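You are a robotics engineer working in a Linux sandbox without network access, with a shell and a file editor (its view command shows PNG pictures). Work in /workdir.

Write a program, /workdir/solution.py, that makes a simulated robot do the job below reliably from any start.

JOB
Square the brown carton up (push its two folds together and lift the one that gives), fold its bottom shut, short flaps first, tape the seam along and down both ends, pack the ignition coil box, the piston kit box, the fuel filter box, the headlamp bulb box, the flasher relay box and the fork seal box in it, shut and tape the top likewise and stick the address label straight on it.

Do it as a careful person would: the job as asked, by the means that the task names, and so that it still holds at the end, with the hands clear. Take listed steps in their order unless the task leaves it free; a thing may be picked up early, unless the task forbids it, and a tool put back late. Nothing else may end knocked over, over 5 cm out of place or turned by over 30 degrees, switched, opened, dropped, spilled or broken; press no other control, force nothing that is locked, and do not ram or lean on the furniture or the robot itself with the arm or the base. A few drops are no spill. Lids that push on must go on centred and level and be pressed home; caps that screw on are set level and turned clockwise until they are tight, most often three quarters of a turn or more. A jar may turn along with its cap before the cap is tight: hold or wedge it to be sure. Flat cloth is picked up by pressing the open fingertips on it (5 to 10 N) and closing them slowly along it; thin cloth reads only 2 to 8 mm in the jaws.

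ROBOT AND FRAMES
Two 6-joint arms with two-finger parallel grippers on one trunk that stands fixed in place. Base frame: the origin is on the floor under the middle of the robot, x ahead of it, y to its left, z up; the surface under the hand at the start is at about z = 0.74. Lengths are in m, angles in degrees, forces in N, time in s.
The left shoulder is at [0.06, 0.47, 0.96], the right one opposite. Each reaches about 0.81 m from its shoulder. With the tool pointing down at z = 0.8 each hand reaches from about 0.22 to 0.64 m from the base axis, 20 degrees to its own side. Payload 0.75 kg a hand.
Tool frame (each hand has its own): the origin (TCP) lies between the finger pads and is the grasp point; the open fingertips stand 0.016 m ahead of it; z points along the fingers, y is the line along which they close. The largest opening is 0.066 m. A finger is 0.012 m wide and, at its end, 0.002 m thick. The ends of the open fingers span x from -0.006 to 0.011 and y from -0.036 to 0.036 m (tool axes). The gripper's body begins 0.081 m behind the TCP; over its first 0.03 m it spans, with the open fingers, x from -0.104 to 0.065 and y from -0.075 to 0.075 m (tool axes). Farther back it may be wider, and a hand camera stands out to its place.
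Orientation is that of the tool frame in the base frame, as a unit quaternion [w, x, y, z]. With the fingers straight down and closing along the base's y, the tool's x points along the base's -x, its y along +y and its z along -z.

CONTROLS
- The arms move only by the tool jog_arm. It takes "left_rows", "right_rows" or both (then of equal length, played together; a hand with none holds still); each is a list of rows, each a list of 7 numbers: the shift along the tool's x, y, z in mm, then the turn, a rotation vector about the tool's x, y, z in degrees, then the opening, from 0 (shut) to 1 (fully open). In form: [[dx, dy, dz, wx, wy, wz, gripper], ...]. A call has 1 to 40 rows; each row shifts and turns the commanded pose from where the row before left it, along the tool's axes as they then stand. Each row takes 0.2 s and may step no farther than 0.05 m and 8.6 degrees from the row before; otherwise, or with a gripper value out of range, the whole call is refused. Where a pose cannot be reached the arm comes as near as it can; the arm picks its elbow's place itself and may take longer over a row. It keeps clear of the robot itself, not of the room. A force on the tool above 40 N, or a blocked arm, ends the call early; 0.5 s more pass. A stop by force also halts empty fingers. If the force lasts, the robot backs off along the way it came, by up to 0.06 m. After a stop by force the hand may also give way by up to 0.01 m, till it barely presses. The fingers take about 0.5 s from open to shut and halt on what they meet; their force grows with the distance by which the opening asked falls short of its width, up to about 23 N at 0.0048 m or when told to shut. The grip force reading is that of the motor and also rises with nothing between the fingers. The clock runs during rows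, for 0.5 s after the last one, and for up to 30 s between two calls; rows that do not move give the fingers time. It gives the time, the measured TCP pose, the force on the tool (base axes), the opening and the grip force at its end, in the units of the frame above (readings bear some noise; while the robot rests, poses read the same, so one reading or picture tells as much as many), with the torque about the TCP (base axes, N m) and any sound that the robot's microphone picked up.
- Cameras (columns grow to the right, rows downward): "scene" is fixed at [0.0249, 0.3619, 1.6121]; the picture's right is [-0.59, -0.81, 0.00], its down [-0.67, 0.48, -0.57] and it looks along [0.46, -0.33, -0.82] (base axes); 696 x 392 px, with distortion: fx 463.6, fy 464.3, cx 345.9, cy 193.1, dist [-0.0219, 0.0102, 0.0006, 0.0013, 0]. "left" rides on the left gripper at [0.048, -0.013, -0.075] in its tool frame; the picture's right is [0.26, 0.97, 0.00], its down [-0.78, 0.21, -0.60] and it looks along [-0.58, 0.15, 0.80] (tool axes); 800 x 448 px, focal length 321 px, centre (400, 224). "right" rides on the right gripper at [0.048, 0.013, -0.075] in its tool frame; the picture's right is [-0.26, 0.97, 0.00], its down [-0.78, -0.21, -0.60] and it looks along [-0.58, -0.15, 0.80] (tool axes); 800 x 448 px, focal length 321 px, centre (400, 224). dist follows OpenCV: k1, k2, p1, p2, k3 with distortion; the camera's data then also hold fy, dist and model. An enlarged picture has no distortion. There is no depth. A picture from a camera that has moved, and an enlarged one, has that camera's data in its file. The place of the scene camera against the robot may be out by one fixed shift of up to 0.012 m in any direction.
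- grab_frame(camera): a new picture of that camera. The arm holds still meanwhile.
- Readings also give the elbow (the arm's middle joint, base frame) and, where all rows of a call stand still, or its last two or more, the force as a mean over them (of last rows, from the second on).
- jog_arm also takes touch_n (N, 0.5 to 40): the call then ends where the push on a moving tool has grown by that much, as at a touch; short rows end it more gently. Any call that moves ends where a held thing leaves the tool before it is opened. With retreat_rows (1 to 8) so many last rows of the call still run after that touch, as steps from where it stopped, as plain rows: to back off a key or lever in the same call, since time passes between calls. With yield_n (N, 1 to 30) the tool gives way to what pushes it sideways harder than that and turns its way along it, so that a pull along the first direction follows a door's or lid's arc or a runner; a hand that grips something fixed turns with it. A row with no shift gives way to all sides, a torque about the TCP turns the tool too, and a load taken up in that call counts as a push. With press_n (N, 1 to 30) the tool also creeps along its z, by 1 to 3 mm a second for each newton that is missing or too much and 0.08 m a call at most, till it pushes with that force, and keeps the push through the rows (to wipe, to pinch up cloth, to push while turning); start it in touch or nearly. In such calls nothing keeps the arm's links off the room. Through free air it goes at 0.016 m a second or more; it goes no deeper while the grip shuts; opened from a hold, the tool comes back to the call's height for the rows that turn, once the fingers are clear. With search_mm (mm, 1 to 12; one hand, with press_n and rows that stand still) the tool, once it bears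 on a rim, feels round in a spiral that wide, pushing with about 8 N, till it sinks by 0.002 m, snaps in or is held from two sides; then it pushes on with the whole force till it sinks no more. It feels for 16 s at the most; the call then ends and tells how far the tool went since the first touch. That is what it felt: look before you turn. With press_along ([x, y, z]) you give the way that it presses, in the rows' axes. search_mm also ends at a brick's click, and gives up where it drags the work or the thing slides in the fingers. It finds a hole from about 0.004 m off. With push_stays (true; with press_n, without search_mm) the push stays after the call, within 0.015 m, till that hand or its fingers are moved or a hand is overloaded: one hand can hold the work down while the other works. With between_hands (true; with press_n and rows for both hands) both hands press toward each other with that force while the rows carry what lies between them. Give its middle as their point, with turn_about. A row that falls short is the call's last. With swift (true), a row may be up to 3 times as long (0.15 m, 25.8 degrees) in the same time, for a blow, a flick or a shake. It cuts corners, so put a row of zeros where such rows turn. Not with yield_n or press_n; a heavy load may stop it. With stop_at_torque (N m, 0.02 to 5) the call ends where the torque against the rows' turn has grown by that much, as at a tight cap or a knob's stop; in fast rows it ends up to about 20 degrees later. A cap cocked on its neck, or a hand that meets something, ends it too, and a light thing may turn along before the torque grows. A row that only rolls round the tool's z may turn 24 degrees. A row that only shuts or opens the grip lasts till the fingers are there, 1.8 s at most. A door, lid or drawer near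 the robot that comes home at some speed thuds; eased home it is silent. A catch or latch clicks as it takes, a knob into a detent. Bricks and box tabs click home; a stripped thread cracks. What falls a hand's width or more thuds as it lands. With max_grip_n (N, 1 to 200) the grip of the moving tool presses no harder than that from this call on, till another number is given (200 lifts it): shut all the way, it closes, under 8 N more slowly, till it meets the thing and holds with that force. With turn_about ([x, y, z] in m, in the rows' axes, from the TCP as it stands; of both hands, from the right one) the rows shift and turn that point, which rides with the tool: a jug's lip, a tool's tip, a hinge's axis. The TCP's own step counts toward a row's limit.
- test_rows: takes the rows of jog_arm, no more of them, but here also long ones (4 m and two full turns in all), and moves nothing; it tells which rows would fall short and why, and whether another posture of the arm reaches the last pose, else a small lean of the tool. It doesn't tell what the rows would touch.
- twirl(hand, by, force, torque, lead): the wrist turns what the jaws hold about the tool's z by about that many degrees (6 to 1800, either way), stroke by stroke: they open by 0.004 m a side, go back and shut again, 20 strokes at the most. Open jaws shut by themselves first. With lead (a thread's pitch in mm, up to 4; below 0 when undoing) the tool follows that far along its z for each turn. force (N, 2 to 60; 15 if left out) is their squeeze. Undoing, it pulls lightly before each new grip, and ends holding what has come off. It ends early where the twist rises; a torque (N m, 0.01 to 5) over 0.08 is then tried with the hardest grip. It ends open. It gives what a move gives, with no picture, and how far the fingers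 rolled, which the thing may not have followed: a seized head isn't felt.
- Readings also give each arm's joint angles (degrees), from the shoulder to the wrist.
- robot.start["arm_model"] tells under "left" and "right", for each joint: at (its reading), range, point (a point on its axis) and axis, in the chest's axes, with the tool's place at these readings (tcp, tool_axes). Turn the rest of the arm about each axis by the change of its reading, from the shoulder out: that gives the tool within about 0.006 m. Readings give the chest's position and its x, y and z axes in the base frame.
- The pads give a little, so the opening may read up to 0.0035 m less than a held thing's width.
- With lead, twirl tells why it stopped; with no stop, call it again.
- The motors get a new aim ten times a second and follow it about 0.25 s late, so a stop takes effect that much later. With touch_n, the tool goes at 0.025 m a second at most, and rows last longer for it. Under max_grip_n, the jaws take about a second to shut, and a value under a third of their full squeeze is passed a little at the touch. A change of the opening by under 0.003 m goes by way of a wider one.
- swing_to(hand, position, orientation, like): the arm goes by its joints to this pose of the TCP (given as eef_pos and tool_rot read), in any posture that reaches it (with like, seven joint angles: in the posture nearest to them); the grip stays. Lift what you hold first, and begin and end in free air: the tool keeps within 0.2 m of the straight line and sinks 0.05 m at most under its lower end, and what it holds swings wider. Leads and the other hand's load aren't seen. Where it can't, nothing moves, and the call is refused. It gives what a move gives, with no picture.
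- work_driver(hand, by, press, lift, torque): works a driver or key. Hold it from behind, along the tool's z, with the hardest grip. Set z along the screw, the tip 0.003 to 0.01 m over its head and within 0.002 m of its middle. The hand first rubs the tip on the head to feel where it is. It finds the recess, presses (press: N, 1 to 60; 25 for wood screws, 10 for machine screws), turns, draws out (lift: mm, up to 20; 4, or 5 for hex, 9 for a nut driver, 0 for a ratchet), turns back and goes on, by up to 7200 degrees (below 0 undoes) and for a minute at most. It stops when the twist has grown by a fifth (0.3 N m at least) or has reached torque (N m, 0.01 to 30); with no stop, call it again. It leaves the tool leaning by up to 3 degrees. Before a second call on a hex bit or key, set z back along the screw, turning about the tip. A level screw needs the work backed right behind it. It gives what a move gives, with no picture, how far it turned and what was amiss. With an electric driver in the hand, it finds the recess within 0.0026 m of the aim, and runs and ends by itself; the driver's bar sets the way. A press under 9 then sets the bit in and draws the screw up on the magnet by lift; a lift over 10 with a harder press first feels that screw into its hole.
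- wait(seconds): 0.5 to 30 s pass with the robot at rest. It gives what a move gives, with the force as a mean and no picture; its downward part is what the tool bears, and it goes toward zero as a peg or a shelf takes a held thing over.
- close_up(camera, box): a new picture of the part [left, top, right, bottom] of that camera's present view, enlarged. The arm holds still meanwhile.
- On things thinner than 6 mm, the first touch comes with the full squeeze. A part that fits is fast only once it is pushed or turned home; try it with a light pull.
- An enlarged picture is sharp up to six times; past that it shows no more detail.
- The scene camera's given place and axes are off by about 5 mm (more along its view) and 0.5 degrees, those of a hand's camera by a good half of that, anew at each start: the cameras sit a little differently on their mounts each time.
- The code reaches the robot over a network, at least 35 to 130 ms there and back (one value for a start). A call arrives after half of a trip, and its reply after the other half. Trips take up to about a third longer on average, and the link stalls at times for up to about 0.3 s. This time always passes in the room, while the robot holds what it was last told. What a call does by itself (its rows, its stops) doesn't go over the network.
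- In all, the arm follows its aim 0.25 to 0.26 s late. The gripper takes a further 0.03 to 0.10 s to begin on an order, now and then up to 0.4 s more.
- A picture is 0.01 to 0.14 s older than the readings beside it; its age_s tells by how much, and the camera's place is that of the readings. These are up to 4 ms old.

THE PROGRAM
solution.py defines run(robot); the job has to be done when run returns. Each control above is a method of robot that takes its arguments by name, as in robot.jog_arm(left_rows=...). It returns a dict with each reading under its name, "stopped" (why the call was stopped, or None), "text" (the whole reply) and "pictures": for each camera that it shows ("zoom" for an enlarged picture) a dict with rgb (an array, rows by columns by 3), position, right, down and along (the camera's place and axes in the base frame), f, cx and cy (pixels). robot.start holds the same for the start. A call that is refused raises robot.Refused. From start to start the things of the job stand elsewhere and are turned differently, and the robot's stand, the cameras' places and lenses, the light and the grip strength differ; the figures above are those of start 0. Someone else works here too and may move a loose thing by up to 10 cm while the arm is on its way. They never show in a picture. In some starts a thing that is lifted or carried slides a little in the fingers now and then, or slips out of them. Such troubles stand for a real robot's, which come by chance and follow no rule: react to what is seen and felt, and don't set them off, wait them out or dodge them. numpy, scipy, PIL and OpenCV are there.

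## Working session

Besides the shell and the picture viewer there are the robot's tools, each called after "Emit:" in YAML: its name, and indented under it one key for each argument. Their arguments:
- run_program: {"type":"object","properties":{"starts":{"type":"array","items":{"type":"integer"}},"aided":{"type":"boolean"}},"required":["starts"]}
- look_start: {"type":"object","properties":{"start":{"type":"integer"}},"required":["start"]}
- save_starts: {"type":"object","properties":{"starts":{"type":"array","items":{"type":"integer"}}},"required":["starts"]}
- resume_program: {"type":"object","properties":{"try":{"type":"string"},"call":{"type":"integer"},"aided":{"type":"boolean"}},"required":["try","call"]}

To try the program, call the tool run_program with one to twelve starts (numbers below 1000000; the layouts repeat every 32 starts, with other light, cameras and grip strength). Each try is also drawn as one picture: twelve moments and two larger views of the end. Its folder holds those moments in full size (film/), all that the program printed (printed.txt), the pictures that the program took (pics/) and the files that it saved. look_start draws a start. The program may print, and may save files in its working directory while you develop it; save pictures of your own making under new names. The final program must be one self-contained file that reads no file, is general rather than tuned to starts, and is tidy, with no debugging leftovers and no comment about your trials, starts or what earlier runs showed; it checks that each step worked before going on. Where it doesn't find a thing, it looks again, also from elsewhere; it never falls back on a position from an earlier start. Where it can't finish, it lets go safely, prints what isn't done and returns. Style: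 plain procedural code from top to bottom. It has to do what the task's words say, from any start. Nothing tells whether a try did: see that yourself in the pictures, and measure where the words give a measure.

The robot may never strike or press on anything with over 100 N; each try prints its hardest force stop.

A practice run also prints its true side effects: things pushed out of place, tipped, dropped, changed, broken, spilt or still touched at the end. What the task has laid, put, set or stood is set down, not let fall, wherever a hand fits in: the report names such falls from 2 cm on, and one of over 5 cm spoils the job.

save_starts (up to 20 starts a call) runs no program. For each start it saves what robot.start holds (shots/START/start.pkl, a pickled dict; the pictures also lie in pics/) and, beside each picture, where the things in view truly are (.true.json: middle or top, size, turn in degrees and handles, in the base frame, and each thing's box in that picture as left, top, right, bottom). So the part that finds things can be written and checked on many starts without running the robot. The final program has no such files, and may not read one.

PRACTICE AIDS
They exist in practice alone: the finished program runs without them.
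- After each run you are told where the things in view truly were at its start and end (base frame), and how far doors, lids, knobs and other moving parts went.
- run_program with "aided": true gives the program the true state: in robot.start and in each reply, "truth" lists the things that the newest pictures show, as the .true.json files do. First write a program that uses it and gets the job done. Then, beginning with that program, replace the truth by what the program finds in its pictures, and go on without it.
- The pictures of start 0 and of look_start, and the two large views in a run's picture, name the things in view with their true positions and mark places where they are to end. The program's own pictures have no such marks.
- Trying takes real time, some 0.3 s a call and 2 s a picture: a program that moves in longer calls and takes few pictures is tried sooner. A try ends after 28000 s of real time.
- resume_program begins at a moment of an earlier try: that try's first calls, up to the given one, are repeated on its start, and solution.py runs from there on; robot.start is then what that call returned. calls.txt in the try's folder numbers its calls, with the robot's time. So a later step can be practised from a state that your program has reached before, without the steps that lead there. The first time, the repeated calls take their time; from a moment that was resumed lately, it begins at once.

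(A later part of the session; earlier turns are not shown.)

Emit:
run_program:
  starts: [56,57,59,60,61,62,76,79,80,95]

```text
start 56: the program ran to its end; ended at 1276 s after 660 calls; force stops 0; side effects: none; picture: runs/098_start56/film.png
truly, at the start (base frame, m): brown carton middle [0.471, 0.057, 0.742], turned -92.0 degrees; ignition coil box middle [0.355, 0.271, 0.764], turned 89.0 degrees; brown carton inside top [0.427, 0.058, 0.818], turned -92.0 degrees; piston kit box middle [0.541, 0.248, 0.765], turned 91.0 degrees; fuel filter box middle [0.449, 0.256, 0.762], turned 84.0 degrees; headlamp bulb box middle [0.455, 0.365, 0.763], turned 90.0 degrees; flasher relay box middle [0.361, 0.381, 0.763], turned 83.0 degrees; fork seal box middle [0.546, 0.353, 0.756], turned 85.0 degrees; address label middle [0.506, -0.464, 0.815], turned -115.0 degrees; brown carton back bottom flap middle [0.377, -0.09, 0.751], turned to 0.0 degrees (shut 90.0, open 0.0); brown carton front bottom flap middle [0.382, 0.06, 0.742], turned to 0.0 degrees (shut 90.0, open 0.0); brown carton back wall middle [0.466, -0.093, 0.751], turned to 178.0 degrees (shut 90.0, open 0.0); brown carton left bottom flap middle [0.387, 0.095, 0.748], turned to 0.0 degrees (shut 90.0, open 0.0); brown carton left wall middle [0.472, 0.092, 0.748], turned to 2.0 degrees (shut 90.0, open 0.0); order tray middle [0.452, 0.311, 0.746], turned 87.0 degrees; brown carton back top flap middle [0.555, -0.096, 0.751], turned to 0.0 degrees (shut 90.0, open 0.0)
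truly, at the end (base frame, m): brown carton middle [0.435, 0.012, 0.792], turned -36.0 degrees; address label middle [0.369, -0.074, 0.845], turned -127.0 degrees; red tape gun middle [0.423, -0.276, 0.769], turned 1.0 degrees; order tray middle [0.452, 0.311, 0.746], turned 87.0 degrees; brown carton back top flap middle [0.371, -0.084, 0.843], turned to 90.0 degrees (shut 90.0, open 0.0); brown carton back wall middle [0.348, -0.115, 0.792], turned to 91.9 degrees (shut 90.0, open 0.0); label feeder middle [0.53, -0.475, 0.777], turned -115.0 degrees; new pad pin middle [0.537, 0.508, 0.766], turned 35.0 degrees; brown carton right wall middle [0.482, -0.118, 0.792], turned to 88.1 degrees (shut 90.0, open 0.0); brown carton left top flap middle [0.333, -0.007, 0.839], turned to 89.9 degrees (shut 90.0, open 0.0); brown carton front top flap middle [0.412, -0.019, 0.843], turned to 90.3 degrees (shut 90.0, open 0.0); brown carton left wall middle [0.301, 0.014, 0.792], turned to 88.1 degrees (shut 90.0, open 0.0); rusty pad pin middle [0.583, 0.654, 0.921], turned -105.0 degrees; new brake pad middle [0.6, 0.485, 0.783], turned -90.0 degrees; pad holder middle [0.575, 0.51, 0.753], turned -90.0 degrees; worn brake pad middle [0.583, 0.653, 0.907], turned -105.0 degrees
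truly, parts that move: brown carton back bottom flap turns from 90 (shut) to 0 (open) degrees: 0 at the start, -1.7 to 90.3 on the way, 90 at the end; brown carton front bottom flap turns from 90 (shut) to 0 (open) degrees: 0 at the start, -0.5 to 90.5 on the way, 90 at the end; brown carton back wall turns from 90 (shut) to 0 (open) degrees: 178 at the start, 45 to 178 on the way, 91.9 at the end; brown carton left bottom flap turns from 90 (shut) to 0 (open) degrees: 0 at the start, 0 to 134.5 on the way, 89.7 at the end; brown carton left wall turns from 90 (shut) to 0 (open) degrees: 2 at the start, 2 to 90.9 on the way, 88.1 at the end; brown carton back top flap turns from 90 (shut) to 0 (open) degrees: 0 at the start, -1.4 to 90.3 on the way, 90 at the end; brown carton left top flap turns from 90 (shut) to 0 (open) degrees: 0 at the start, -0.1 to 127 on the way, 89.9 at the end; brown carton front top flap turns from 90 (shut) to 0 (open) degrees: 0 at the start, -2.6 to 90.3 on the way, 90.3 at the end
The carton is packed, taped and labelled.

start 57: the program ran to its end; ended at 1175 s after 600 calls; force stops 0; side effects: none; picture: runs/098_start57/film.png
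truly, at the start (base frame, m): brown carton middle [0.46, 0.05, 0.742], turned -90.0 degrees; ignition coil box middle [0.533, 0.363, 0.764], turned -83.0 degrees; brown carton inside top [0.415, 0.05, 0.818], turned -90.0 degrees; piston kit box middle [0.345, 0.358, 0.765], turned -81.0 degrees; fuel filter box middle [0.437, 0.364, 0.762], turned -88.0 degrees; headlamp bulb box middle [0.447, 0.254, 0.763], turned -82.0 degrees; flasher relay box middle [0.543, 0.253, 0.763], turned -89.0 degrees; fork seal box middle [0.355, 0.253, 0.756], turned -87.0 degrees; address label middle [0.504, -0.473, 0.815], turned -76.0 degrees; brown carton back bottom flap middle [0.371, -0.1, 0.751], turned to 0.0 degrees (shut 90.0, open 0.0); brown carton back wall middle [0.46, -0.1, 0.751], turned to 178.0 degrees (shut 90.0, open 0.0); brown carton front bottom flap middle [0.371, 0.05, 0.742], turned to 0.0 degrees (shut 90.0, open 0.0); brown carton left bottom flap middle [0.375, 0.085, 0.748], turned to 0.0 degrees (shut 90.0, open 0.0); brown carton left wall middle [0.46, 0.085, 0.748], turned to 2.0 degrees (shut 90.0, open 0.0); brown carton back top flap middle [0.549, -0.1, 0.751], turned to 0.0 degrees (shut 90.0, open 0.0); brown carton front top flap middle [0.549, 0.05, 0.742], turned to 0.0 degrees (shut 90.0, open 0.0)
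truly, at the end (base frame, m): brown carton middle [0.438, 0.016, 0.792], turned -34.0 degrees; address label middle [0.504, -0.473, 0.815], turned -76.0 degrees; brown carton back top flap middle [0.371, -0.087, 0.866], turned to 53.0 degrees (shut 90.0, open 0.0); order tray middle [0.442, 0.309, 0.746], turned -85.0 degrees; red tape gun middle [0.465, -0.29, 0.769], turned 9.0 degrees; brown carton back wall middle [0.354, -0.113, 0.792], turned to 90.8 degrees (shut 90.0, open 0.0); label feeder middle [0.53, -0.467, 0.777], turned -76.0 degrees; new pad pin middle [0.537, 0.508, 0.766], turned 35.0 degrees; brown carton right wall middle [0.488, -0.111, 0.792], turned to 89.2 degrees (shut 90.0, open 0.0); brown carton left top flap middle [0.335, -0.007, 0.841], turned to 87.7 degrees (shut 90.0, open 0.0); brown carton front top flap middle [0.421, -0.009, 0.866], turned to 52.8 degrees (shut 90.0, open 0.0); brown carton left wall middle [0.303, 0.014, 0.792], turned to 89.2 degrees (shut 90.0, open 0.0); rusty pad pin middle [0.583, 0.654, 0.921], turned -105.0 degrees; new brake pad middle [0.6, 0.485, 0.783], turned -90.0 degrees; pad holder middle [0.575, 0.51, 0.753], turned -90.0 degrees; worn brake pad middle [0.583, 0.653, 0.907], turned -105.0 degrees
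truly, parts that move: brown carton back bottom flap turns from 90 (shut) to 0 (open) degrees: 0 at the start, -2.3 to 90.3 on the way, 90 at the end; brown carton back wall turns from 90 (shut) to 0 (open) degrees: 178 at the start, 45 to 178 on the way, 90.8 at the end; brown carton front bottom flap turns from 90 (shut) to 0 (open) degrees: 0 at the start, -0.3 to 90.5 on the way, 90 at the end; brown carton left bottom flap turns from 90 (shut) to 0 (open) degrees: 0 at the start, 0 to 133.8 on the way, 89.7 at the end; brown carton left wall turns from 90 (shut) to 0 (open) degrees: 2 at the start, 2 to 135 on the way, 89.2 at the end; brown carton back top flap turns from 90 (shut) to 0 (open) degrees: 0 at the start, -1.5 to 90.3 on the way, 53 at the end; brown carton front top flap turns from 90 (shut) to 0 (open) degrees: 0 at the start, -2.4 to 90.4 on the way, 52.8 at the end; brown carton left top flap turns from 90 (shut) to 0 (open) degrees: 0 at the start, -0.3 to 126.7 on the way, 87.7 at the end
Stopped: stopped in row 6 (right hand): the arm was blocked; the commanded pose is now the measured one.
Not done: tape its top, stick the label on straight, see that the tray is in its place.

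start 59: the program ran to its end; ended at 1319 s after 668 calls; force stops 0; side effects: none; picture: runs/098_start59/film.png
truly, at the start (base frame, m): brown carton middle [0.435, 0.06, 0.742], turned -96.0 degrees; ignition coil box middle [0.569, 0.356, 0.764], turned -88.0 degrees; brown carton inside top [0.39, 0.064, 0.818], turned -96.0 degrees; piston kit box middle [0.382, 0.37, 0.765], turned -86.0 degrees; fuel filter box middle [0.474, 0.367, 0.762], turned -93.0 degrees; headlamp bulb box middle [0.474, 0.257, 0.763], turned -87.0 degrees; flasher relay box middle [0.569, 0.246, 0.763], turned -94.0 degrees; fork seal box middle [0.382, 0.264, 0.756], turned -92.0 degrees; address label middle [0.546, -0.461, 0.815], turned -115.0 degrees; brown carton back bottom flap middle [0.33, -0.08, 0.751], turned to 0.0 degrees (shut 90.0, open 0.0); brown carton front bottom flap middle [0.346, 0.069, 0.742], turned to 0.0 degrees (shut 90.0, open 0.0); brown carton left bottom flap middle [0.354, 0.104, 0.748], turned to 0.0 degrees (shut 90.0, open 0.0); brown carton back wall middle [0.418, -0.089, 0.751], turned to 178.0 degrees (shut 90.0, open 0.0); brown carton left wall middle [0.439, 0.094, 0.748], turned to 2.0 degrees (shut 90.0, open 0.0); order tray middle [0.474, 0.312, 0.746], turned -90.0 degrees; brown carton back top flap middle [0.506, -0.099, 0.751], turned to 0.0 degrees (shut 90.0, open 0.0)
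truly, at the end (base frame, m): brown carton middle [0.433, 0.013, 0.792], turned -34.0 degrees; address label middle [0.366, -0.071, 0.845], turned -126.0 degrees; brown carton back top flap middle [0.369, -0.083, 0.843], turned to 90.0 degrees (shut 90.0, open 0.0); brown carton back wall middle [0.347, -0.114, 0.792], turned to 90.4 degrees (shut 90.0, open 0.0); red tape gun middle [0.463, -0.272, 0.769], turned 3.0 degrees; order tray middle [0.474, 0.312, 0.746], turned -90.0 degrees; new pad pin middle [0.537, 0.508, 0.766], turned 35.0 degrees; brown carton right wall middle [0.483, -0.114, 0.792], turned to 89.6 degrees (shut 90.0, open 0.0); brown carton left top flap middle [0.33, -0.009, 0.839], turned to 89.9 degrees (shut 90.0, open 0.0); brown carton back bottom flap middle [0.369, -0.083, 0.742], turned to 90.0 degrees (shut 90.0, open 0.0); label feeder middle [0.569, -0.472, 0.777], turned -115.0 degrees; brown carton front top flap middle [0.412, -0.018, 0.843], turned to 90.3 degrees (shut 90.0, open 0.0); brown carton left wall middle [0.298, 0.012, 0.792], turned to 89.6 degrees (shut 90.0, open 0.0); rusty pad pin middle [0.583, 0.654, 0.921], turned -105.0 degrees; new brake pad middle [0.6, 0.485, 0.783], turned -90.0 degrees; pad holder middle [0.575, 0.51, 0.753], turned -90.0 degrees
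truly, parts that move: brown carton back bottom flap turns from 90 (shut) to 0 (open) degrees: 0 at the start, -1.7 to 90.3 on the way, 90 at the end; brown carton front bottom flap turns from 90 (shut) to 0 (open) degrees: 0 at the start, -0.3 to 90.4 on the way, 90 at the end; brown carton left bottom flap turns from 90 (shut) to 0 (open) degrees: 0 at the start, 0 to 131.4 on the way, 89.7 at the end; brown carton back wall turns from 90 (shut) to 0 (open) degrees: 178 at the start, 45.5 to 178 on the way, 90.4 at the end; brown carton left wall turns from 90 (shut) to 0 (open) degrees: 2 at the start, 2 to 134.5 on the way, 89.6 at the end; brown carton back top flap turns from 90 (shut) to 0 (open) degrees: 0 at the start, -1.5 to 90.3 on the way, 90 at the end; brown carton left top flap turns from 90 (shut) to 0 (open) degrees: 0 at the start, 0 to 127.1 on the way, 89.9 at the end; brown carton front top flap turns from 90 (shut) to 0 (open) degrees: 0 at the start, -2.1 to 90.4 on the way, 90.3 at the end
The carton is packed, taped and labelled.

start 60: the program ran to its end; ended at 1295 s after 669 calls; force stops 0; side effects: none; picture: runs/098_start60/film.png
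truly, at the start (base frame, m): brown carton middle [0.46, 0.05, 0.742], turned -90.0 degrees; ignition coil box middle [0.543, 0.355, 0.764], turned -83.0 degrees; brown carton inside top [0.415, 0.05, 0.818], turned -90.0 degrees; piston kit box middle [0.356, 0.353, 0.765], turned -81.0 degrees; fuel filter box middle [0.448, 0.357, 0.762], turned -88.0 degrees; headlamp bulb box middle [0.456, 0.248, 0.763], turned -82.0 degrees; flasher relay box middle [0.552, 0.245, 0.763], turned -89.0 degrees; fork seal box middle [0.364, 0.247, 0.756], turned -87.0 degrees; address label middle [0.462, -0.487, 0.815], turned -73.0 degrees; brown carton back bottom flap middle [0.371, -0.1, 0.751], turned to 0.0 degrees (shut 90.0, open 0.0); order tray middle [0.452, 0.302, 0.746], turned -85.0 degrees; brown carton front bottom flap middle [0.371, 0.05, 0.742], turned to 0.0 degrees (shut 90.0, open 0.0); brown carton left bottom flap middle [0.375, 0.085, 0.748], turned to 0.0 degrees (shut 90.0, open 0.0); brown carton back wall middle [0.46, -0.1, 0.751], turned to 178.0 degrees (shut 90.0, open 0.0); brown carton left wall middle [0.46, 0.085, 0.748], turned to 2.0 degrees (shut 90.0, open 0.0); brown carton left top flap middle [0.545, 0.085, 0.748], turned to 0.0 degrees (shut 90.0, open 0.0)
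truly, at the end (base frame, m): brown carton middle [0.433, 0.013, 0.792], turned -35.0 degrees; address label middle [0.373, -0.071, 0.845], turned -124.0 degrees; red tape gun middle [0.461, -0.316, 0.769], turned 4.0 degrees; order tray middle [0.452, 0.302, 0.746], turned -85.0 degrees; brown carton back top flap middle [0.372, -0.085, 0.843], turned to 90.0 degrees (shut 90.0, open 0.0); brown carton back wall middle [0.35, -0.116, 0.792], turned to 92.3 degrees (shut 90.0, open 0.0); label feeder middle [0.486, -0.479, 0.777], turned -73.0 degrees; new pad pin middle [0.537, 0.508, 0.766], turned 35.0 degrees; brown carton right wall middle [0.484, -0.115, 0.792], turned to 87.7 degrees (shut 90.0, open 0.0); brown carton left top flap middle [0.332, -0.009, 0.839], turned to 89.9 degrees (shut 90.0, open 0.0); brown carton back bottom flap middle [0.372, -0.085, 0.742], turned to 90.0 degrees (shut 90.0, open 0.0); brown carton front top flap middle [0.411, -0.018, 0.843], turned to 90.3 degrees (shut 90.0, open 0.0); brown carton left wall middle [0.299, 0.012, 0.792], turned to 87.7 degrees (shut 90.0, open 0.0); rusty pad pin middle [0.583, 0.654, 0.921], turned -105.0 degrees; new brake pad middle [0.6, 0.485, 0.783], turned -90.0 degrees; pad holder middle [0.575, 0.51, 0.753], turned -90.0 degrees
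truly, parts that move: brown carton back bottom flap turns from 90 (shut) to 0 (open) degrees: 0 at the start, -1.7 to 90.3 on the way, 90 at the end; brown carton front bottom flap turns from 90 (shut) to 0 (open) degrees: 0 at the start, -0.2 to 90.5 on the way, 90 at the end; brown carton left bottom flap turns from 90 (shut) to 0 (open) degrees: 0 at the start, 0 to 133.5 on the way, 89.7 at the end; brown carton back wall turns from 90 (shut) to 0 (open) degrees: 178 at the start, 45 to 178 on the way, 92.3 at the end; brown carton left wall turns from 90 (shut) to 0 (open) degrees: 2 at the start, 2 to 90.9 on the way, 87.7 at the end; brown carton left top flap turns from 90 (shut) to 0 (open) degrees: 0 at the start, 0 to 127 on the way, 89.9 at the end; brown carton front top flap turns from 90 (shut) to 0 (open) degrees: 0 at the start, -2.2 to 90.3 on the way, 90.3 at the end; brown carton back top flap turns from 90 (shut) to 0 (open) degrees: 0 at the start, -1.4 to 90.3 on the way, 90 at the end
The carton is packed, taped and labelled.

start 61: the program ran to its end; ended at 461 s after 238 calls; force stops 3, the hardest at 44 N; side effects: none; picture: runs/098_start61/film.png
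truly, at the start (base frame, m): brown carton middle [0.46, 0.05, 0.742], turned -90.0 degrees; ignition coil box middle [0.538, 0.336, 0.764], turned -89.0 degrees; brown carton inside top [0.415, 0.05, 0.818], turned -90.0 degrees; piston kit box middle [0.351, 0.351, 0.765], turned -87.0 degrees; fuel filter box middle [0.443, 0.347, 0.762], turned -94.0 degrees; headlamp bulb box middle [0.442, 0.237, 0.763], turned -88.0 degrees; flasher relay box middle [0.537, 0.226, 0.763], turned -95.0 degrees; fork seal box middle [0.35, 0.245, 0.756], turned -93.0 degrees; address label middle [0.447, -0.463, 0.815], turned -115.0 degrees; brown carton back bottom flap middle [0.371, -0.1, 0.751], turned to 0.0 degrees (shut 90.0, open 0.0); brown carton back wall middle [0.46, -0.1, 0.751], turned to 178.0 degrees (shut 90.0, open 0.0); brown carton front bottom flap middle [0.371, 0.05, 0.742], turned to 0.0 degrees (shut 90.0, open 0.0); brown carton left bottom flap middle [0.375, 0.085, 0.748], turned to 0.0 degrees (shut 90.0, open 0.0); brown carton left wall middle [0.46, 0.085, 0.748], turned to 2.0 degrees (shut 90.0, open 0.0); brown carton back top flap middle [0.549, -0.1, 0.751], turned to 0.0 degrees (shut 90.0, open 0.0); order tray middle [0.443, 0.292, 0.746], turned -91.0 degrees
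truly, at the end (base frame, m): brown carton middle [0.405, -0.008, 0.866], turned 164.0 degrees; ignition coil box middle [0.537, 0.343, 0.764], turned -88.0 degrees; brown carton inside top [0.384, -0.082, 0.911], turned 164.0 degrees; piston kit box middle [0.35, 0.355, 0.765], turned -86.0 degrees; fuel filter box middle [0.442, 0.352, 0.762], turned -93.0 degrees; headlamp bulb box middle [0.443, 0.246, 0.763], turned -88.0 degrees; flasher relay box middle [0.537, 0.237, 0.763], turned -91.0 degrees; fork seal box middle [0.351, 0.249, 0.756], turned -92.0 degrees; address label middle [0.447, -0.463, 0.815], turned -115.0 degrees; brown carton back bottom flap middle [0.358, -0.155, 0.955], turned to -1.2 degrees (shut 90.0, open 0.0); brown carton back wall middle [0.358, -0.154, 0.866], turned to 92.0 degrees (shut 90.0, open 0.0); brown carton right bottom flap middle [0.298, -0.058, 0.941], turned to 42.4 degrees (shut 90.0, open 0.0); brown carton back top flap middle [0.358, -0.154, 0.778], turned to 1.0 degrees (shut 90.0, open 0.0); red tape gun middle [0.447, -0.282, 0.769], turned 6.0 degrees; brown carton left bottom flap middle [0.454, -0.101, 0.923], turned to 75.2 degrees (shut 90.0, open 0.0); order tray middle [0.442, 0.297, 0.746], turned -90.0 degrees
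truly, parts that move: brown carton back bottom flap turns from 90 (shut) to 0 (open) degrees: 0 at the start, -5.3 to 0.9 on the way, -1.2 at the end; brown carton back wall turns from 90 (shut) to 0 (open) degrees: 178 at the start, 45 to 178 on the way, 92 at the end; brown carton front bottom flap turns from 90 (shut) to 0 (open) degrees: 0 at the start, -0.8 to 6.6 on the way, 2.6 at the end; brown carton left bottom flap turns from 90 (shut) to 0 (open) degrees: 0 at the start, 0 to 131.1 on the way, 75.2 at the end; brown carton left wall turns from 90 (shut) to 0 (open) degrees: 2 at the start, 2 to 90.5 on the way, 88 at the end; brown carton back top flap turns from 90 (shut) to 0 (open) degrees: 0 at the start, 0 to 1 on the way, 1 at the end; brown carton left top flap turns from 90 (shut) to 0 (open) degrees: 0 at the start, 0 to 1.1 on the way, 1 at the end; brown carton front top flap turns from 90 (shut) to 0 (open) degrees: 0 at the start, 0 to 0 on the way, 0 at the end
Stopped: stopped in row 5 (left hand): the force on the tool passed its limit at 44 N (the readings are from after the stop); the commanded pose is now the measured one.
Not done: fold its bottom shut, tape its bottom, turn it over, pack the piston kit box, pack the fuel filter box, pack the flasher relay box, pack the headlamp bulb box, pack the ignition coil box, pack the fork seal box, shut its top, tape its top, stick the label on straight, see that the tray is in its place.

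start 62: the program ran to its end; ended at 1402 s after 675 calls; force stops 0; side effects: none; picture: runs/098_start62/film.png
truly, at the start (base frame, m): brown carton middle [0.473, 0.053, 0.742], turned -90.0 degrees; ignition coil box middle [0.566, 0.344, 0.764], turned -89.0 degrees; brown carton inside top [0.429, 0.053, 0.818], turned -90.0 degrees; piston kit box middle [0.38, 0.36, 0.765], turned -87.0 degrees; fuel filter box middle [0.472, 0.355, 0.762], turned -94.0 degrees; headlamp bulb box middle [0.47, 0.245, 0.763], turned -88.0 degrees; flasher relay box middle [0.565, 0.234, 0.763], turned -95.0 degrees; fork seal box middle [0.378, 0.254, 0.756], turned -93.0 degrees; address label middle [0.538, -0.479, 0.815], turned -76.0 degrees; order tray middle [0.471, 0.3, 0.746], turned -91.0 degrees; brown carton back bottom flap middle [0.386, -0.098, 0.751], turned to 0.0 degrees (shut 90.0, open 0.0); new pad pin middle [0.537, 0.508, 0.766], turned 35.0 degrees; brown carton front bottom flap middle [0.384, 0.052, 0.742], turned to 0.0 degrees (shut 90.0, open 0.0); brown carton back wall middle [0.474, -0.097, 0.751], turned to 178.0 degrees (shut 90.0, open 0.0); new brake pad middle [0.6, 0.485, 0.783], turned -90.0 degrees; brown carton left bottom flap middle [0.388, 0.087, 0.748], turned to 0.0 degrees (shut 90.0, open 0.0)
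truly, at the end (base frame, m): brown carton middle [0.43, 0.019, 0.792], turned -36.0 degrees; address label middle [0.365, -0.065, 0.845], turned -127.0 degrees; red tape gun middle [0.445, -0.274, 0.769], turned 1.0 degrees; brown carton back top flap middle [0.365, -0.077, 0.843], turned to 90.0 degrees (shut 90.0, open 0.0); brown carton back wall middle [0.342, -0.108, 0.792], turned to 91.7 degrees (shut 90.0, open 0.0); order tray middle [0.471, 0.303, 0.746], turned -91.0 degrees; brown carton right top flap middle [0.445, -0.089, 0.839], turned to 89.9 degrees (shut 90.0, open 0.0); brown carton right wall middle [0.476, -0.111, 0.792], turned to 88.3 degrees (shut 90.0, open 0.0); new pad pin middle [0.537, 0.508, 0.766], turned 35.0 degrees; label feeder middle [0.563, -0.472, 0.777], turned -76.0 degrees; brown carton left top flap middle [0.327, 0.0, 0.839], turned to 89.9 degrees (shut 90.0, open 0.0); brown carton front top flap middle [0.407, -0.012, 0.843], turned to 90.3 degrees (shut 90.0, open 0.0); brown carton left wall middle [0.296, 0.021, 0.792], turned to 88.3 degrees (shut 90.0, open 0.0); rusty pad pin middle [0.583, 0.654, 0.921], turned -105.0 degrees; new brake pad middle [0.6, 0.485, 0.783], turned -90.0 degrees; pad holder middle [0.575, 0.51, 0.753], turned -90.0 degrees
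truly, parts that move: brown carton back bottom flap turns from 90 (shut) to 0 (open) degrees: 0 at the start, -1.7 to 90.3 on the way, 90 at the end; brown carton front bottom flap turns from 90 (shut) to 0 (open) degrees: 0 at the start, -0.3 to 90.5 on the way, 90 at the end; brown carton back wall turns from 90 (shut) to 0 (open) degrees: 178 at the start, 45 to 178 on the way, 91.7 at the end; brown carton left bottom flap turns from 90 (shut) to 0 (open) degrees: 0 at the start, 0 to 133.7 on the way, 89.7 at the end; brown carton left wall turns from 90 (shut) to 0 (open) degrees: 2 at the start, 2 to 135 on the way, 88.3 at the end; brown carton left top flap turns from 90 (shut) to 0 (open) degrees: 0 at the start, 0 to 127.2 on the way, 89.9 at the end; brown carton front top flap turns from 90 (shut) to 0 (open) degrees: 0 at the start, -2.5 to 90.4 on the way, 90.3 at the end; brown carton back top flap turns from 90 (shut) to 0 (open) degrees: 0 at the start, -1.3 to 90.3 on the way, 90 at the end
The carton is packed, taped and labelled.

start 76: the program ran to its end; ended at 1484 s after 744 calls; force stops 0; side effects: none; picture: runs/098_start76/film.png
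truly, at the start (base frame, m): brown carton middle [0.463, -0.002, 0.742], turned -100.0 degrees; ignition coil box middle [0.57, 0.303, 0.764], turned -88.0 degrees; brown carton inside top [0.419, 0.006, 0.818], turned -100.0 degrees; piston kit box middle [0.383, 0.316, 0.765], turned -86.0 degrees; fuel filter box middle [0.475, 0.313, 0.762], turned -93.0 degrees; headlamp bulb box middle [0.475, 0.203, 0.763], turned -87.0 degrees; flasher relay box middle [0.57, 0.193, 0.763], turned -94.0 degrees; fork seal box middle [0.383, 0.21, 0.756], turned -92.0 degrees; address label middle [0.484, -0.515, 0.815], turned -90.0 degrees; brown carton back bottom flap middle [0.349, -0.134, 0.751], turned to 0.0 degrees (shut 90.0, open 0.0); brown carton back wall middle [0.437, -0.15, 0.751], turned to 178.0 degrees (shut 90.0, open 0.0); brown carton front bottom flap middle [0.376, 0.013, 0.742], turned to 0.0 degrees (shut 90.0, open 0.0); brown carton left bottom flap middle [0.386, 0.047, 0.748], turned to 0.0 degrees (shut 90.0, open 0.0); brown carton left wall middle [0.469, 0.032, 0.748], turned to 2.0 degrees (shut 90.0, open 0.0); brown carton back top flap middle [0.524, -0.165, 0.751], turned to 0.0 degrees (shut 90.0, open 0.0); brown carton front top flap middle [0.55, -0.018, 0.742], turned to 0.0 degrees (shut 90.0, open 0.0)
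truly, at the end (base frame, m): brown carton middle [0.429, 0.016, 0.792], turned -34.0 degrees; address label middle [0.366, -0.069, 0.845], turned -124.0 degrees; red tape gun middle [0.462, -0.364, 0.769], turned 1.0 degrees; brown carton back top flap middle [0.367, -0.081, 0.843], turned to 90.0 degrees (shut 90.0, open 0.0); brown carton back wall middle [0.346, -0.113, 0.792], turned to 91.0 degrees (shut 90.0, open 0.0); order tray middle [0.476, 0.266, 0.746], turned -90.0 degrees; label feeder middle [0.51, -0.515, 0.777], turned -90.0 degrees; new pad pin middle [0.537, 0.458, 0.766], turned 35.0 degrees; brown carton right wall middle [0.48, -0.11, 0.792], turned to 89.0 degrees (shut 90.0, open 0.0); brown carton left top flap middle [0.326, -0.007, 0.839], turned to 89.9 degrees (shut 90.0, open 0.0); brown carton back bottom flap middle [0.367, -0.081, 0.742], turned to 90.0 degrees (shut 90.0, open 0.0); rusty pad pin middle [0.583, 0.604, 0.921], turned -105.0 degrees; brown carton front top flap middle [0.408, -0.015, 0.843], turned to 90.3 degrees (shut 90.0, open 0.0); worn brake pad middle [0.583, 0.603, 0.907], turned -105.0 degrees; brown carton left wall middle [0.294, 0.014, 0.792], turned to 89.0 degrees (shut 90.0, open 0.0); new brake pad middle [0.6, 0.435, 0.783], turned -90.0 degrees
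truly, parts that move: brown carton back bottom flap turns from 90 (shut) to 0 (open) degrees: 0 at the start, -1.7 to 90.3 on the way, 90 at the end; brown carton back wall turns from 90 (shut) to 0 (open) degrees: 178 at the start, 47.8 to 178 on the way, 91 at the end; brown carton front bottom flap turns from 90 (shut) to 0 (open) degrees: 0 at the start, -1.2 to 90.3 on the way, 90 at the end; brown carton left bottom flap turns from 90 (shut) to 0 (open) degrees: 0 at the start, -5.6 to 129.8 on the way, 89.7 at the end; brown carton left wall turns from 90 (shut) to 0 (open) degrees: 2 at the start, 2 to 132.2 on the way, 89 at the end; brown carton back top flap turns from 90 (shut) to 0 (open) degrees: 0 at the start, -1.5 to 90.3 on the way, 90 at the end; brown carton front top flap turns from 90 (shut) to 0 (open) degrees: 0 at the start, -3 to 90.3 on the way, 90.3 at the end; brown carton left top flap turns from 90 (shut) to 0 (open) degrees: 0 at the start, 0 to 130.6 on the way, 89.9 at the end
The carton is packed, taped and labelled.

start 79: the program ran to its end; ended at 1307 s after 672 calls; force stops 0; side effects: none; picture: runs/098_start79/film.png
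truly, at the start (base frame, m): brown carton middle [0.434, 0.054, 0.742], turned -91.0 degrees; ignition coil box middle [0.55, 0.36, 0.764], turned -85.0 degrees; brown carton inside top [0.39, 0.054, 0.818], turned -91.0 degrees; piston kit box middle [0.362, 0.362, 0.765], turned -83.0 degrees; fuel filter box middle [0.454, 0.365, 0.762], turned -90.0 degrees; headlamp bulb box middle [0.461, 0.255, 0.763], turned -84.0 degrees; flasher relay box middle [0.556, 0.25, 0.763], turned -91.0 degrees; fork seal box middle [0.368, 0.256, 0.756], turned -89.0 degrees; address label middle [0.502, -0.474, 0.815], turned -102.0 degrees; brown carton back bottom flap middle [0.344, -0.095, 0.751], turned to 0.0 degrees (shut 90.0, open 0.0); brown carton front bottom flap middle [0.345, 0.055, 0.742], turned to 0.0 degrees (shut 90.0, open 0.0); brown carton left bottom flap middle [0.35, 0.09, 0.748], turned to 0.0 degrees (shut 90.0, open 0.0); order tray middle [0.458, 0.31, 0.746], turned -87.0 degrees; brown carton back wall middle [0.433, -0.096, 0.751], turned to 178.0 degrees (shut 90.0, open 0.0); brown carton left wall middle [0.435, 0.089, 0.748], turned to 2.0 degrees (shut 90.0, open 0.0); brown carton back top flap middle [0.522, -0.097, 0.751], turned to 0.0 degrees (shut 90.0, open 0.0)
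truly, at the end (base frame, m): brown carton middle [0.433, 0.019, 0.792], turned -35.0 degrees; address label middle [0.368, -0.069, 0.845], turned -127.0 degrees; red tape gun middle [0.461, -0.301, 0.769], turned 1.0 degrees; order tray middle [0.458, 0.31, 0.746], turned -87.0 degrees; brown carton back top flap middle [0.371, -0.078, 0.843], turned to 90.0 degrees (shut 90.0, open 0.0); brown carton back wall middle [0.349, -0.11, 0.792], turned to 92.4 degrees (shut 90.0, open 0.0); label feeder middle [0.528, -0.479, 0.777], turned -102.0 degrees; new pad pin middle [0.537, 0.508, 0.766], turned 35.0 degrees; brown carton right wall middle [0.482, -0.11, 0.792], turned to 87.6 degrees (shut 90.0, open 0.0); brown carton left top flap middle [0.332, -0.001, 0.839], turned to 89.9 degrees (shut 90.0, open 0.0); brown carton front top flap middle [0.411, -0.012, 0.843], turned to 90.3 degrees (shut 90.0, open 0.0); brown carton left wall middle [0.3, 0.019, 0.792], turned to 87.6 degrees (shut 90.0, open 0.0); rusty pad pin middle [0.583, 0.654, 0.921], turned -105.0 degrees; new brake pad middle [0.6, 0.485, 0.783], turned -90.0 degrees; pad holder middle [0.575, 0.51, 0.753], turned -90.0 degrees; worn brake pad middle [0.583, 0.653, 0.907], turned -105.0 degrees
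truly, parts that move: brown carton back bottom flap turns from 90 (shut) to 0 (open) degrees: 0 at the start, -1.7 to 90.3 on the way, 90 at the end; brown carton front bottom flap turns from 90 (shut) to 0 (open) degrees: 0 at the start, -0.3 to 90.5 on the way, 90 at the end; brown carton left bottom flap turns from 90 (shut) to 0 (open) degrees: 0 at the start, -0.1 to 134.2 on the way, 89.7 at the end; brown carton back wall turns from 90 (shut) to 0 (open) degrees: 178 at the start, 45.2 to 178 on the way, 92.4 at the end; brown carton left wall turns from 90 (shut) to 0 (open) degrees: 2 at the start, 2 to 134.8 on the way, 87.6 at the end; brown carton back top flap turns from 90 (shut) to 0 (open) degrees: 0 at the start, -3 to 90.3 on the way, 90 at the end; brown carton left top flap turns from 90 (shut) to 0 (open) degrees: 0 at the start, 0 to 128.6 on the way, 89.9 at the end; brown carton front top flap turns from 90 (shut) to 0 (open) degrees: 0 at the start, -1.8 to 90.4 on the way, 90.3 at the end
The carton is packed, taped and labelled.

start 80: the program ran to its end; ended at 1462 s after 728 calls; force stops 0; side effects: none; picture: runs/098_start80/film.png
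truly, at the start (base frame, m): brown carton middle [0.396, -0.008, 0.742], turned 2.0 degrees; ignition coil box middle [0.569, 0.333, 0.764], turned -90.0 degrees; brown carton inside top [0.397, -0.052, 0.818], turned 2.0 degrees; piston kit box middle [0.383, 0.352, 0.765], turned -88.0 degrees; fuel filter box middle [0.475, 0.346, 0.762], turned -95.0 degrees; headlamp bulb box middle [0.471, 0.236, 0.763], turned -89.0 degrees; flasher relay box middle [0.566, 0.223, 0.763], turned -96.0 degrees; fork seal box middle [0.379, 0.246, 0.756], turned -94.0 degrees; address label middle [0.51, -0.483, 0.815], turned -69.0 degrees; brown carton left top flap middle [0.357, 0.076, 0.748], turned to 0.0 degrees (shut 90.0, open 0.0); brown carton front top flap middle [0.392, 0.081, 0.742], turned to 0.0 degrees (shut 90.0, open 0.0); brown carton left wall middle [0.36, -0.009, 0.748], turned to 2.0 degrees (shut 90.0, open 0.0); brown carton left bottom flap middle [0.364, -0.094, 0.748], turned to 0.0 degrees (shut 90.0, open 0.0); order tray middle [0.473, 0.291, 0.746], turned -92.0 degrees; brown carton front bottom flap middle [0.399, -0.096, 0.742], turned to 0.0 degrees (shut 90.0, open 0.0); brown carton back top flap middle [0.542, 0.087, 0.751], turned to 0.0 degrees (shut 90.0, open 0.0)
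truly, at the end (base frame, m): brown carton middle [0.437, 0.012, 0.792], turned -36.0 degrees; address label middle [0.371, -0.071, 0.845], turned -126.0 degrees; red tape gun middle [0.446, -0.323, 0.769], turned 3.0 degrees; brown carton back wall middle [0.349, -0.114, 0.792], turned to 91.0 degrees (shut 90.0, open 0.0); brown carton back top flap middle [0.371, -0.083, 0.843], turned to 90.0 degrees (shut 90.0, open 0.0); order tray middle [0.473, 0.291, 0.746], turned -92.0 degrees; brown carton right top flap middle [0.452, -0.095, 0.839], turned to 89.9 degrees (shut 90.0, open 0.0); label feeder middle [0.534, -0.473, 0.777], turned -69.0 degrees; new pad pin middle [0.537, 0.508, 0.766], turned 35.0 degrees; brown carton right wall middle [0.483, -0.117, 0.792], turned to 89.0 degrees (shut 90.0, open 0.0); brown carton left top flap middle [0.333, -0.007, 0.839], turned to 89.9 degrees (shut 90.0, open 0.0); brown carton back bottom flap middle [0.371, -0.083, 0.742], turned to 90.0 degrees (shut 90.0, open 0.0); brown carton front top flap middle [0.414, -0.019, 0.843], turned to 90.3 degrees (shut 90.0, open 0.0); brown carton left wall middle [0.302, 0.014, 0.792], turned to 89.0 degrees (shut 90.0, open 0.0); rusty pad pin middle [0.583, 0.654, 0.921], turned -105.0 degrees; new brake pad middle [0.6, 0.485, 0.783], turned -90.0 degrees
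truly, parts that move: brown carton left top flap turns from 90 (shut) to 0 (open) degrees: 0 at the start, 0 to 128.4 on the way, 89.9 at the end; brown carton front top flap turns from 90 (shut) to 0 (open) degrees: 0 at the start, -2 to 90.5 on the way, 90.3 at the end; brown carton left wall turns from 90 (shut) to 0 (open) degrees: 2 at the start, 2 to 134.6 on the way, 89 at the end; brown carton left bottom flap turns from 90 (shut) to 0 (open) degrees: 0 at the start, 0 to 134.5 on the way, 89.7 at the end; brown carton front bottom flap turns from 90 (shut) to 0 (open) degrees: 0 at the start, -0.8 to 90.5 on the way, 90 at the end; brown carton back top flap turns from 90 (shut) to 0 (open) degrees: 0 at the start, -1.4 to 90.3 on the way, 90 at the end; brown carton back wall turns from 90 (shut) to 0 (open) degrees: 178 at the start, 45.4 to 178 on the way, 91 at the end; brown carton right top flap turns from 90 (shut) to 0 (open) degrees: -0 at the start, -0 to 130 on the way, 89.9 at the end
The carton is packed, taped and labelled.

start 95: the program ran to its end; ended at 587 s after 314 calls; force stops 0; side effects: post gun is still touched; picture: runs/098_start95/film.png
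truly, at the start (base frame, m): brown carton middle [0.434, -0.045, 0.742], turned -88.0 degrees; ignition coil box middle [0.492, 0.26, 0.764], turned -85.0 degrees; brown carton inside top [0.389, -0.047, 0.818], turned -88.0 degrees; piston kit box middle [0.305, 0.263, 0.765], turned -83.0 degrees; fuel filter box middle [0.397, 0.265, 0.762], turned -90.0 degrees; headlamp bulb box middle [0.403, 0.155, 0.763], turned -84.0 degrees; flasher relay box middle [0.498, 0.15, 0.763], turned -91.0 degrees; fork seal box middle [0.31, 0.157, 0.756], turned -89.0 degrees; address label middle [0.488, -0.571, 0.815], turned -101.0 degrees; order tray middle [0.4, 0.21, 0.746], turned -87.0 degrees; brown carton back bottom flap middle [0.35, -0.198, 0.751], turned to 0.0 degrees (shut 90.0, open 0.0); new pad pin middle [0.487, 0.408, 0.766], turned 35.0 degrees; brown carton front bottom flap middle [0.345, -0.049, 0.742], turned to 0.0 degrees (shut 90.0, open 0.0); new brake pad middle [0.55, 0.385, 0.783], turned -90.0 degrees; brown carton back wall middle [0.439, -0.195, 0.751], turned to 178.0 degrees (shut 90.0, open 0.0); brown carton left bottom flap middle [0.347, -0.013, 0.748], turned to 0.0 degrees (shut 90.0, open 0.0)
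truly, at the end (base frame, m): brown carton middle [0.435, 0.009, 0.866], turned 148.0 degrees; ignition coil box middle [0.499, 0.294, 0.764], turned -87.0 degrees; brown carton inside top [0.393, -0.055, 0.911], turned 148.0 degrees; piston kit box middle [0.312, 0.305, 0.765], turned -85.0 degrees; fuel filter box middle [0.404, 0.303, 0.762], turned -92.0 degrees; headlamp bulb box middle [0.406, 0.197, 0.763], turned -89.0 degrees; flasher relay box middle [0.501, 0.187, 0.763], turned -93.0 degrees; fork seal box middle [0.313, 0.199, 0.756], turned -91.0 degrees; address label middle [0.488, -0.571, 0.815], turned -101.0 degrees; red tape gun middle [0.259, -0.13, 1.11], turned -16.0 degrees; brown carton back bottom flap middle [0.367, -0.085, 0.917], turned to 90.2 degrees (shut 90.0, open 0.0); brown carton right bottom flap middle [0.328, -0.015, 0.913], turned to 90.0 degrees (shut 90.0, open 0.0); brown carton back wall middle [0.347, -0.117, 0.866], turned to 92.5 degrees (shut 90.0, open 0.0); brown carton front bottom flap middle [0.414, -0.023, 0.917], turned to 90.3 degrees (shut 90.0, open 0.0); order tray middle [0.405, 0.248, 0.746], turned -89.0 degrees; brown carton right wall middle [0.296, 0.006, 0.866], turned to 87.5 degrees (shut 90.0, open 0.0)
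truly, parts that move: brown carton back bottom flap turns from 90 (shut) to 0 (open) degrees: 0 at the start, -2.4 to 90.3 on the way, 90.2 at the end; brown carton front bottom flap turns from 90 (shut) to 0 (open) degrees: 0 at the start, -3.2 to 90.4 on the way, 90.3 at the end; brown carton back wall turns from 90 (shut) to 0 (open) degrees: 178 at the start, 45 to 178 on the way, 92.5 at the end; brown carton left bottom flap turns from 90 (shut) to 0 (open) degrees: 0 at the start, 0 to 130.1 on the way, 90 at the end; brown carton left wall turns from 90 (shut) to 0 (open) degrees: 2 at the start, 2 to 135 on the way, 87.5 at the end; brown carton back top flap turns from 90 (shut) to 0 (open) degrees: 0 at the start, -0.9 to 0 on the way, -0.9 at the end; brown carton left top flap turns from 90 (shut) to 0 (open) degrees: 0 at the start, 0 to 0 on the way, 0 at the end; brown carton front top flap turns from 90 (shut) to 0 (open) degrees: 0 at the start, -0.5 to 1.3 on the way, 0.4 at the end
Stopped: the right hand cannot reach [ 0.437 -0.39   0.984].
The right hand is not clear: the right hand cannot reach [ 0.437 -0.39   0.984].
Not done: tape its bottom, turn it over, pack the piston kit box, pack the fuel filter box, pack the flasher relay box, pack the headlamp bulb box, pack the ignition coil box, pack the fork seal box, shut its top, tape its top, stick the label on straight, see that the tray is in its place.
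```

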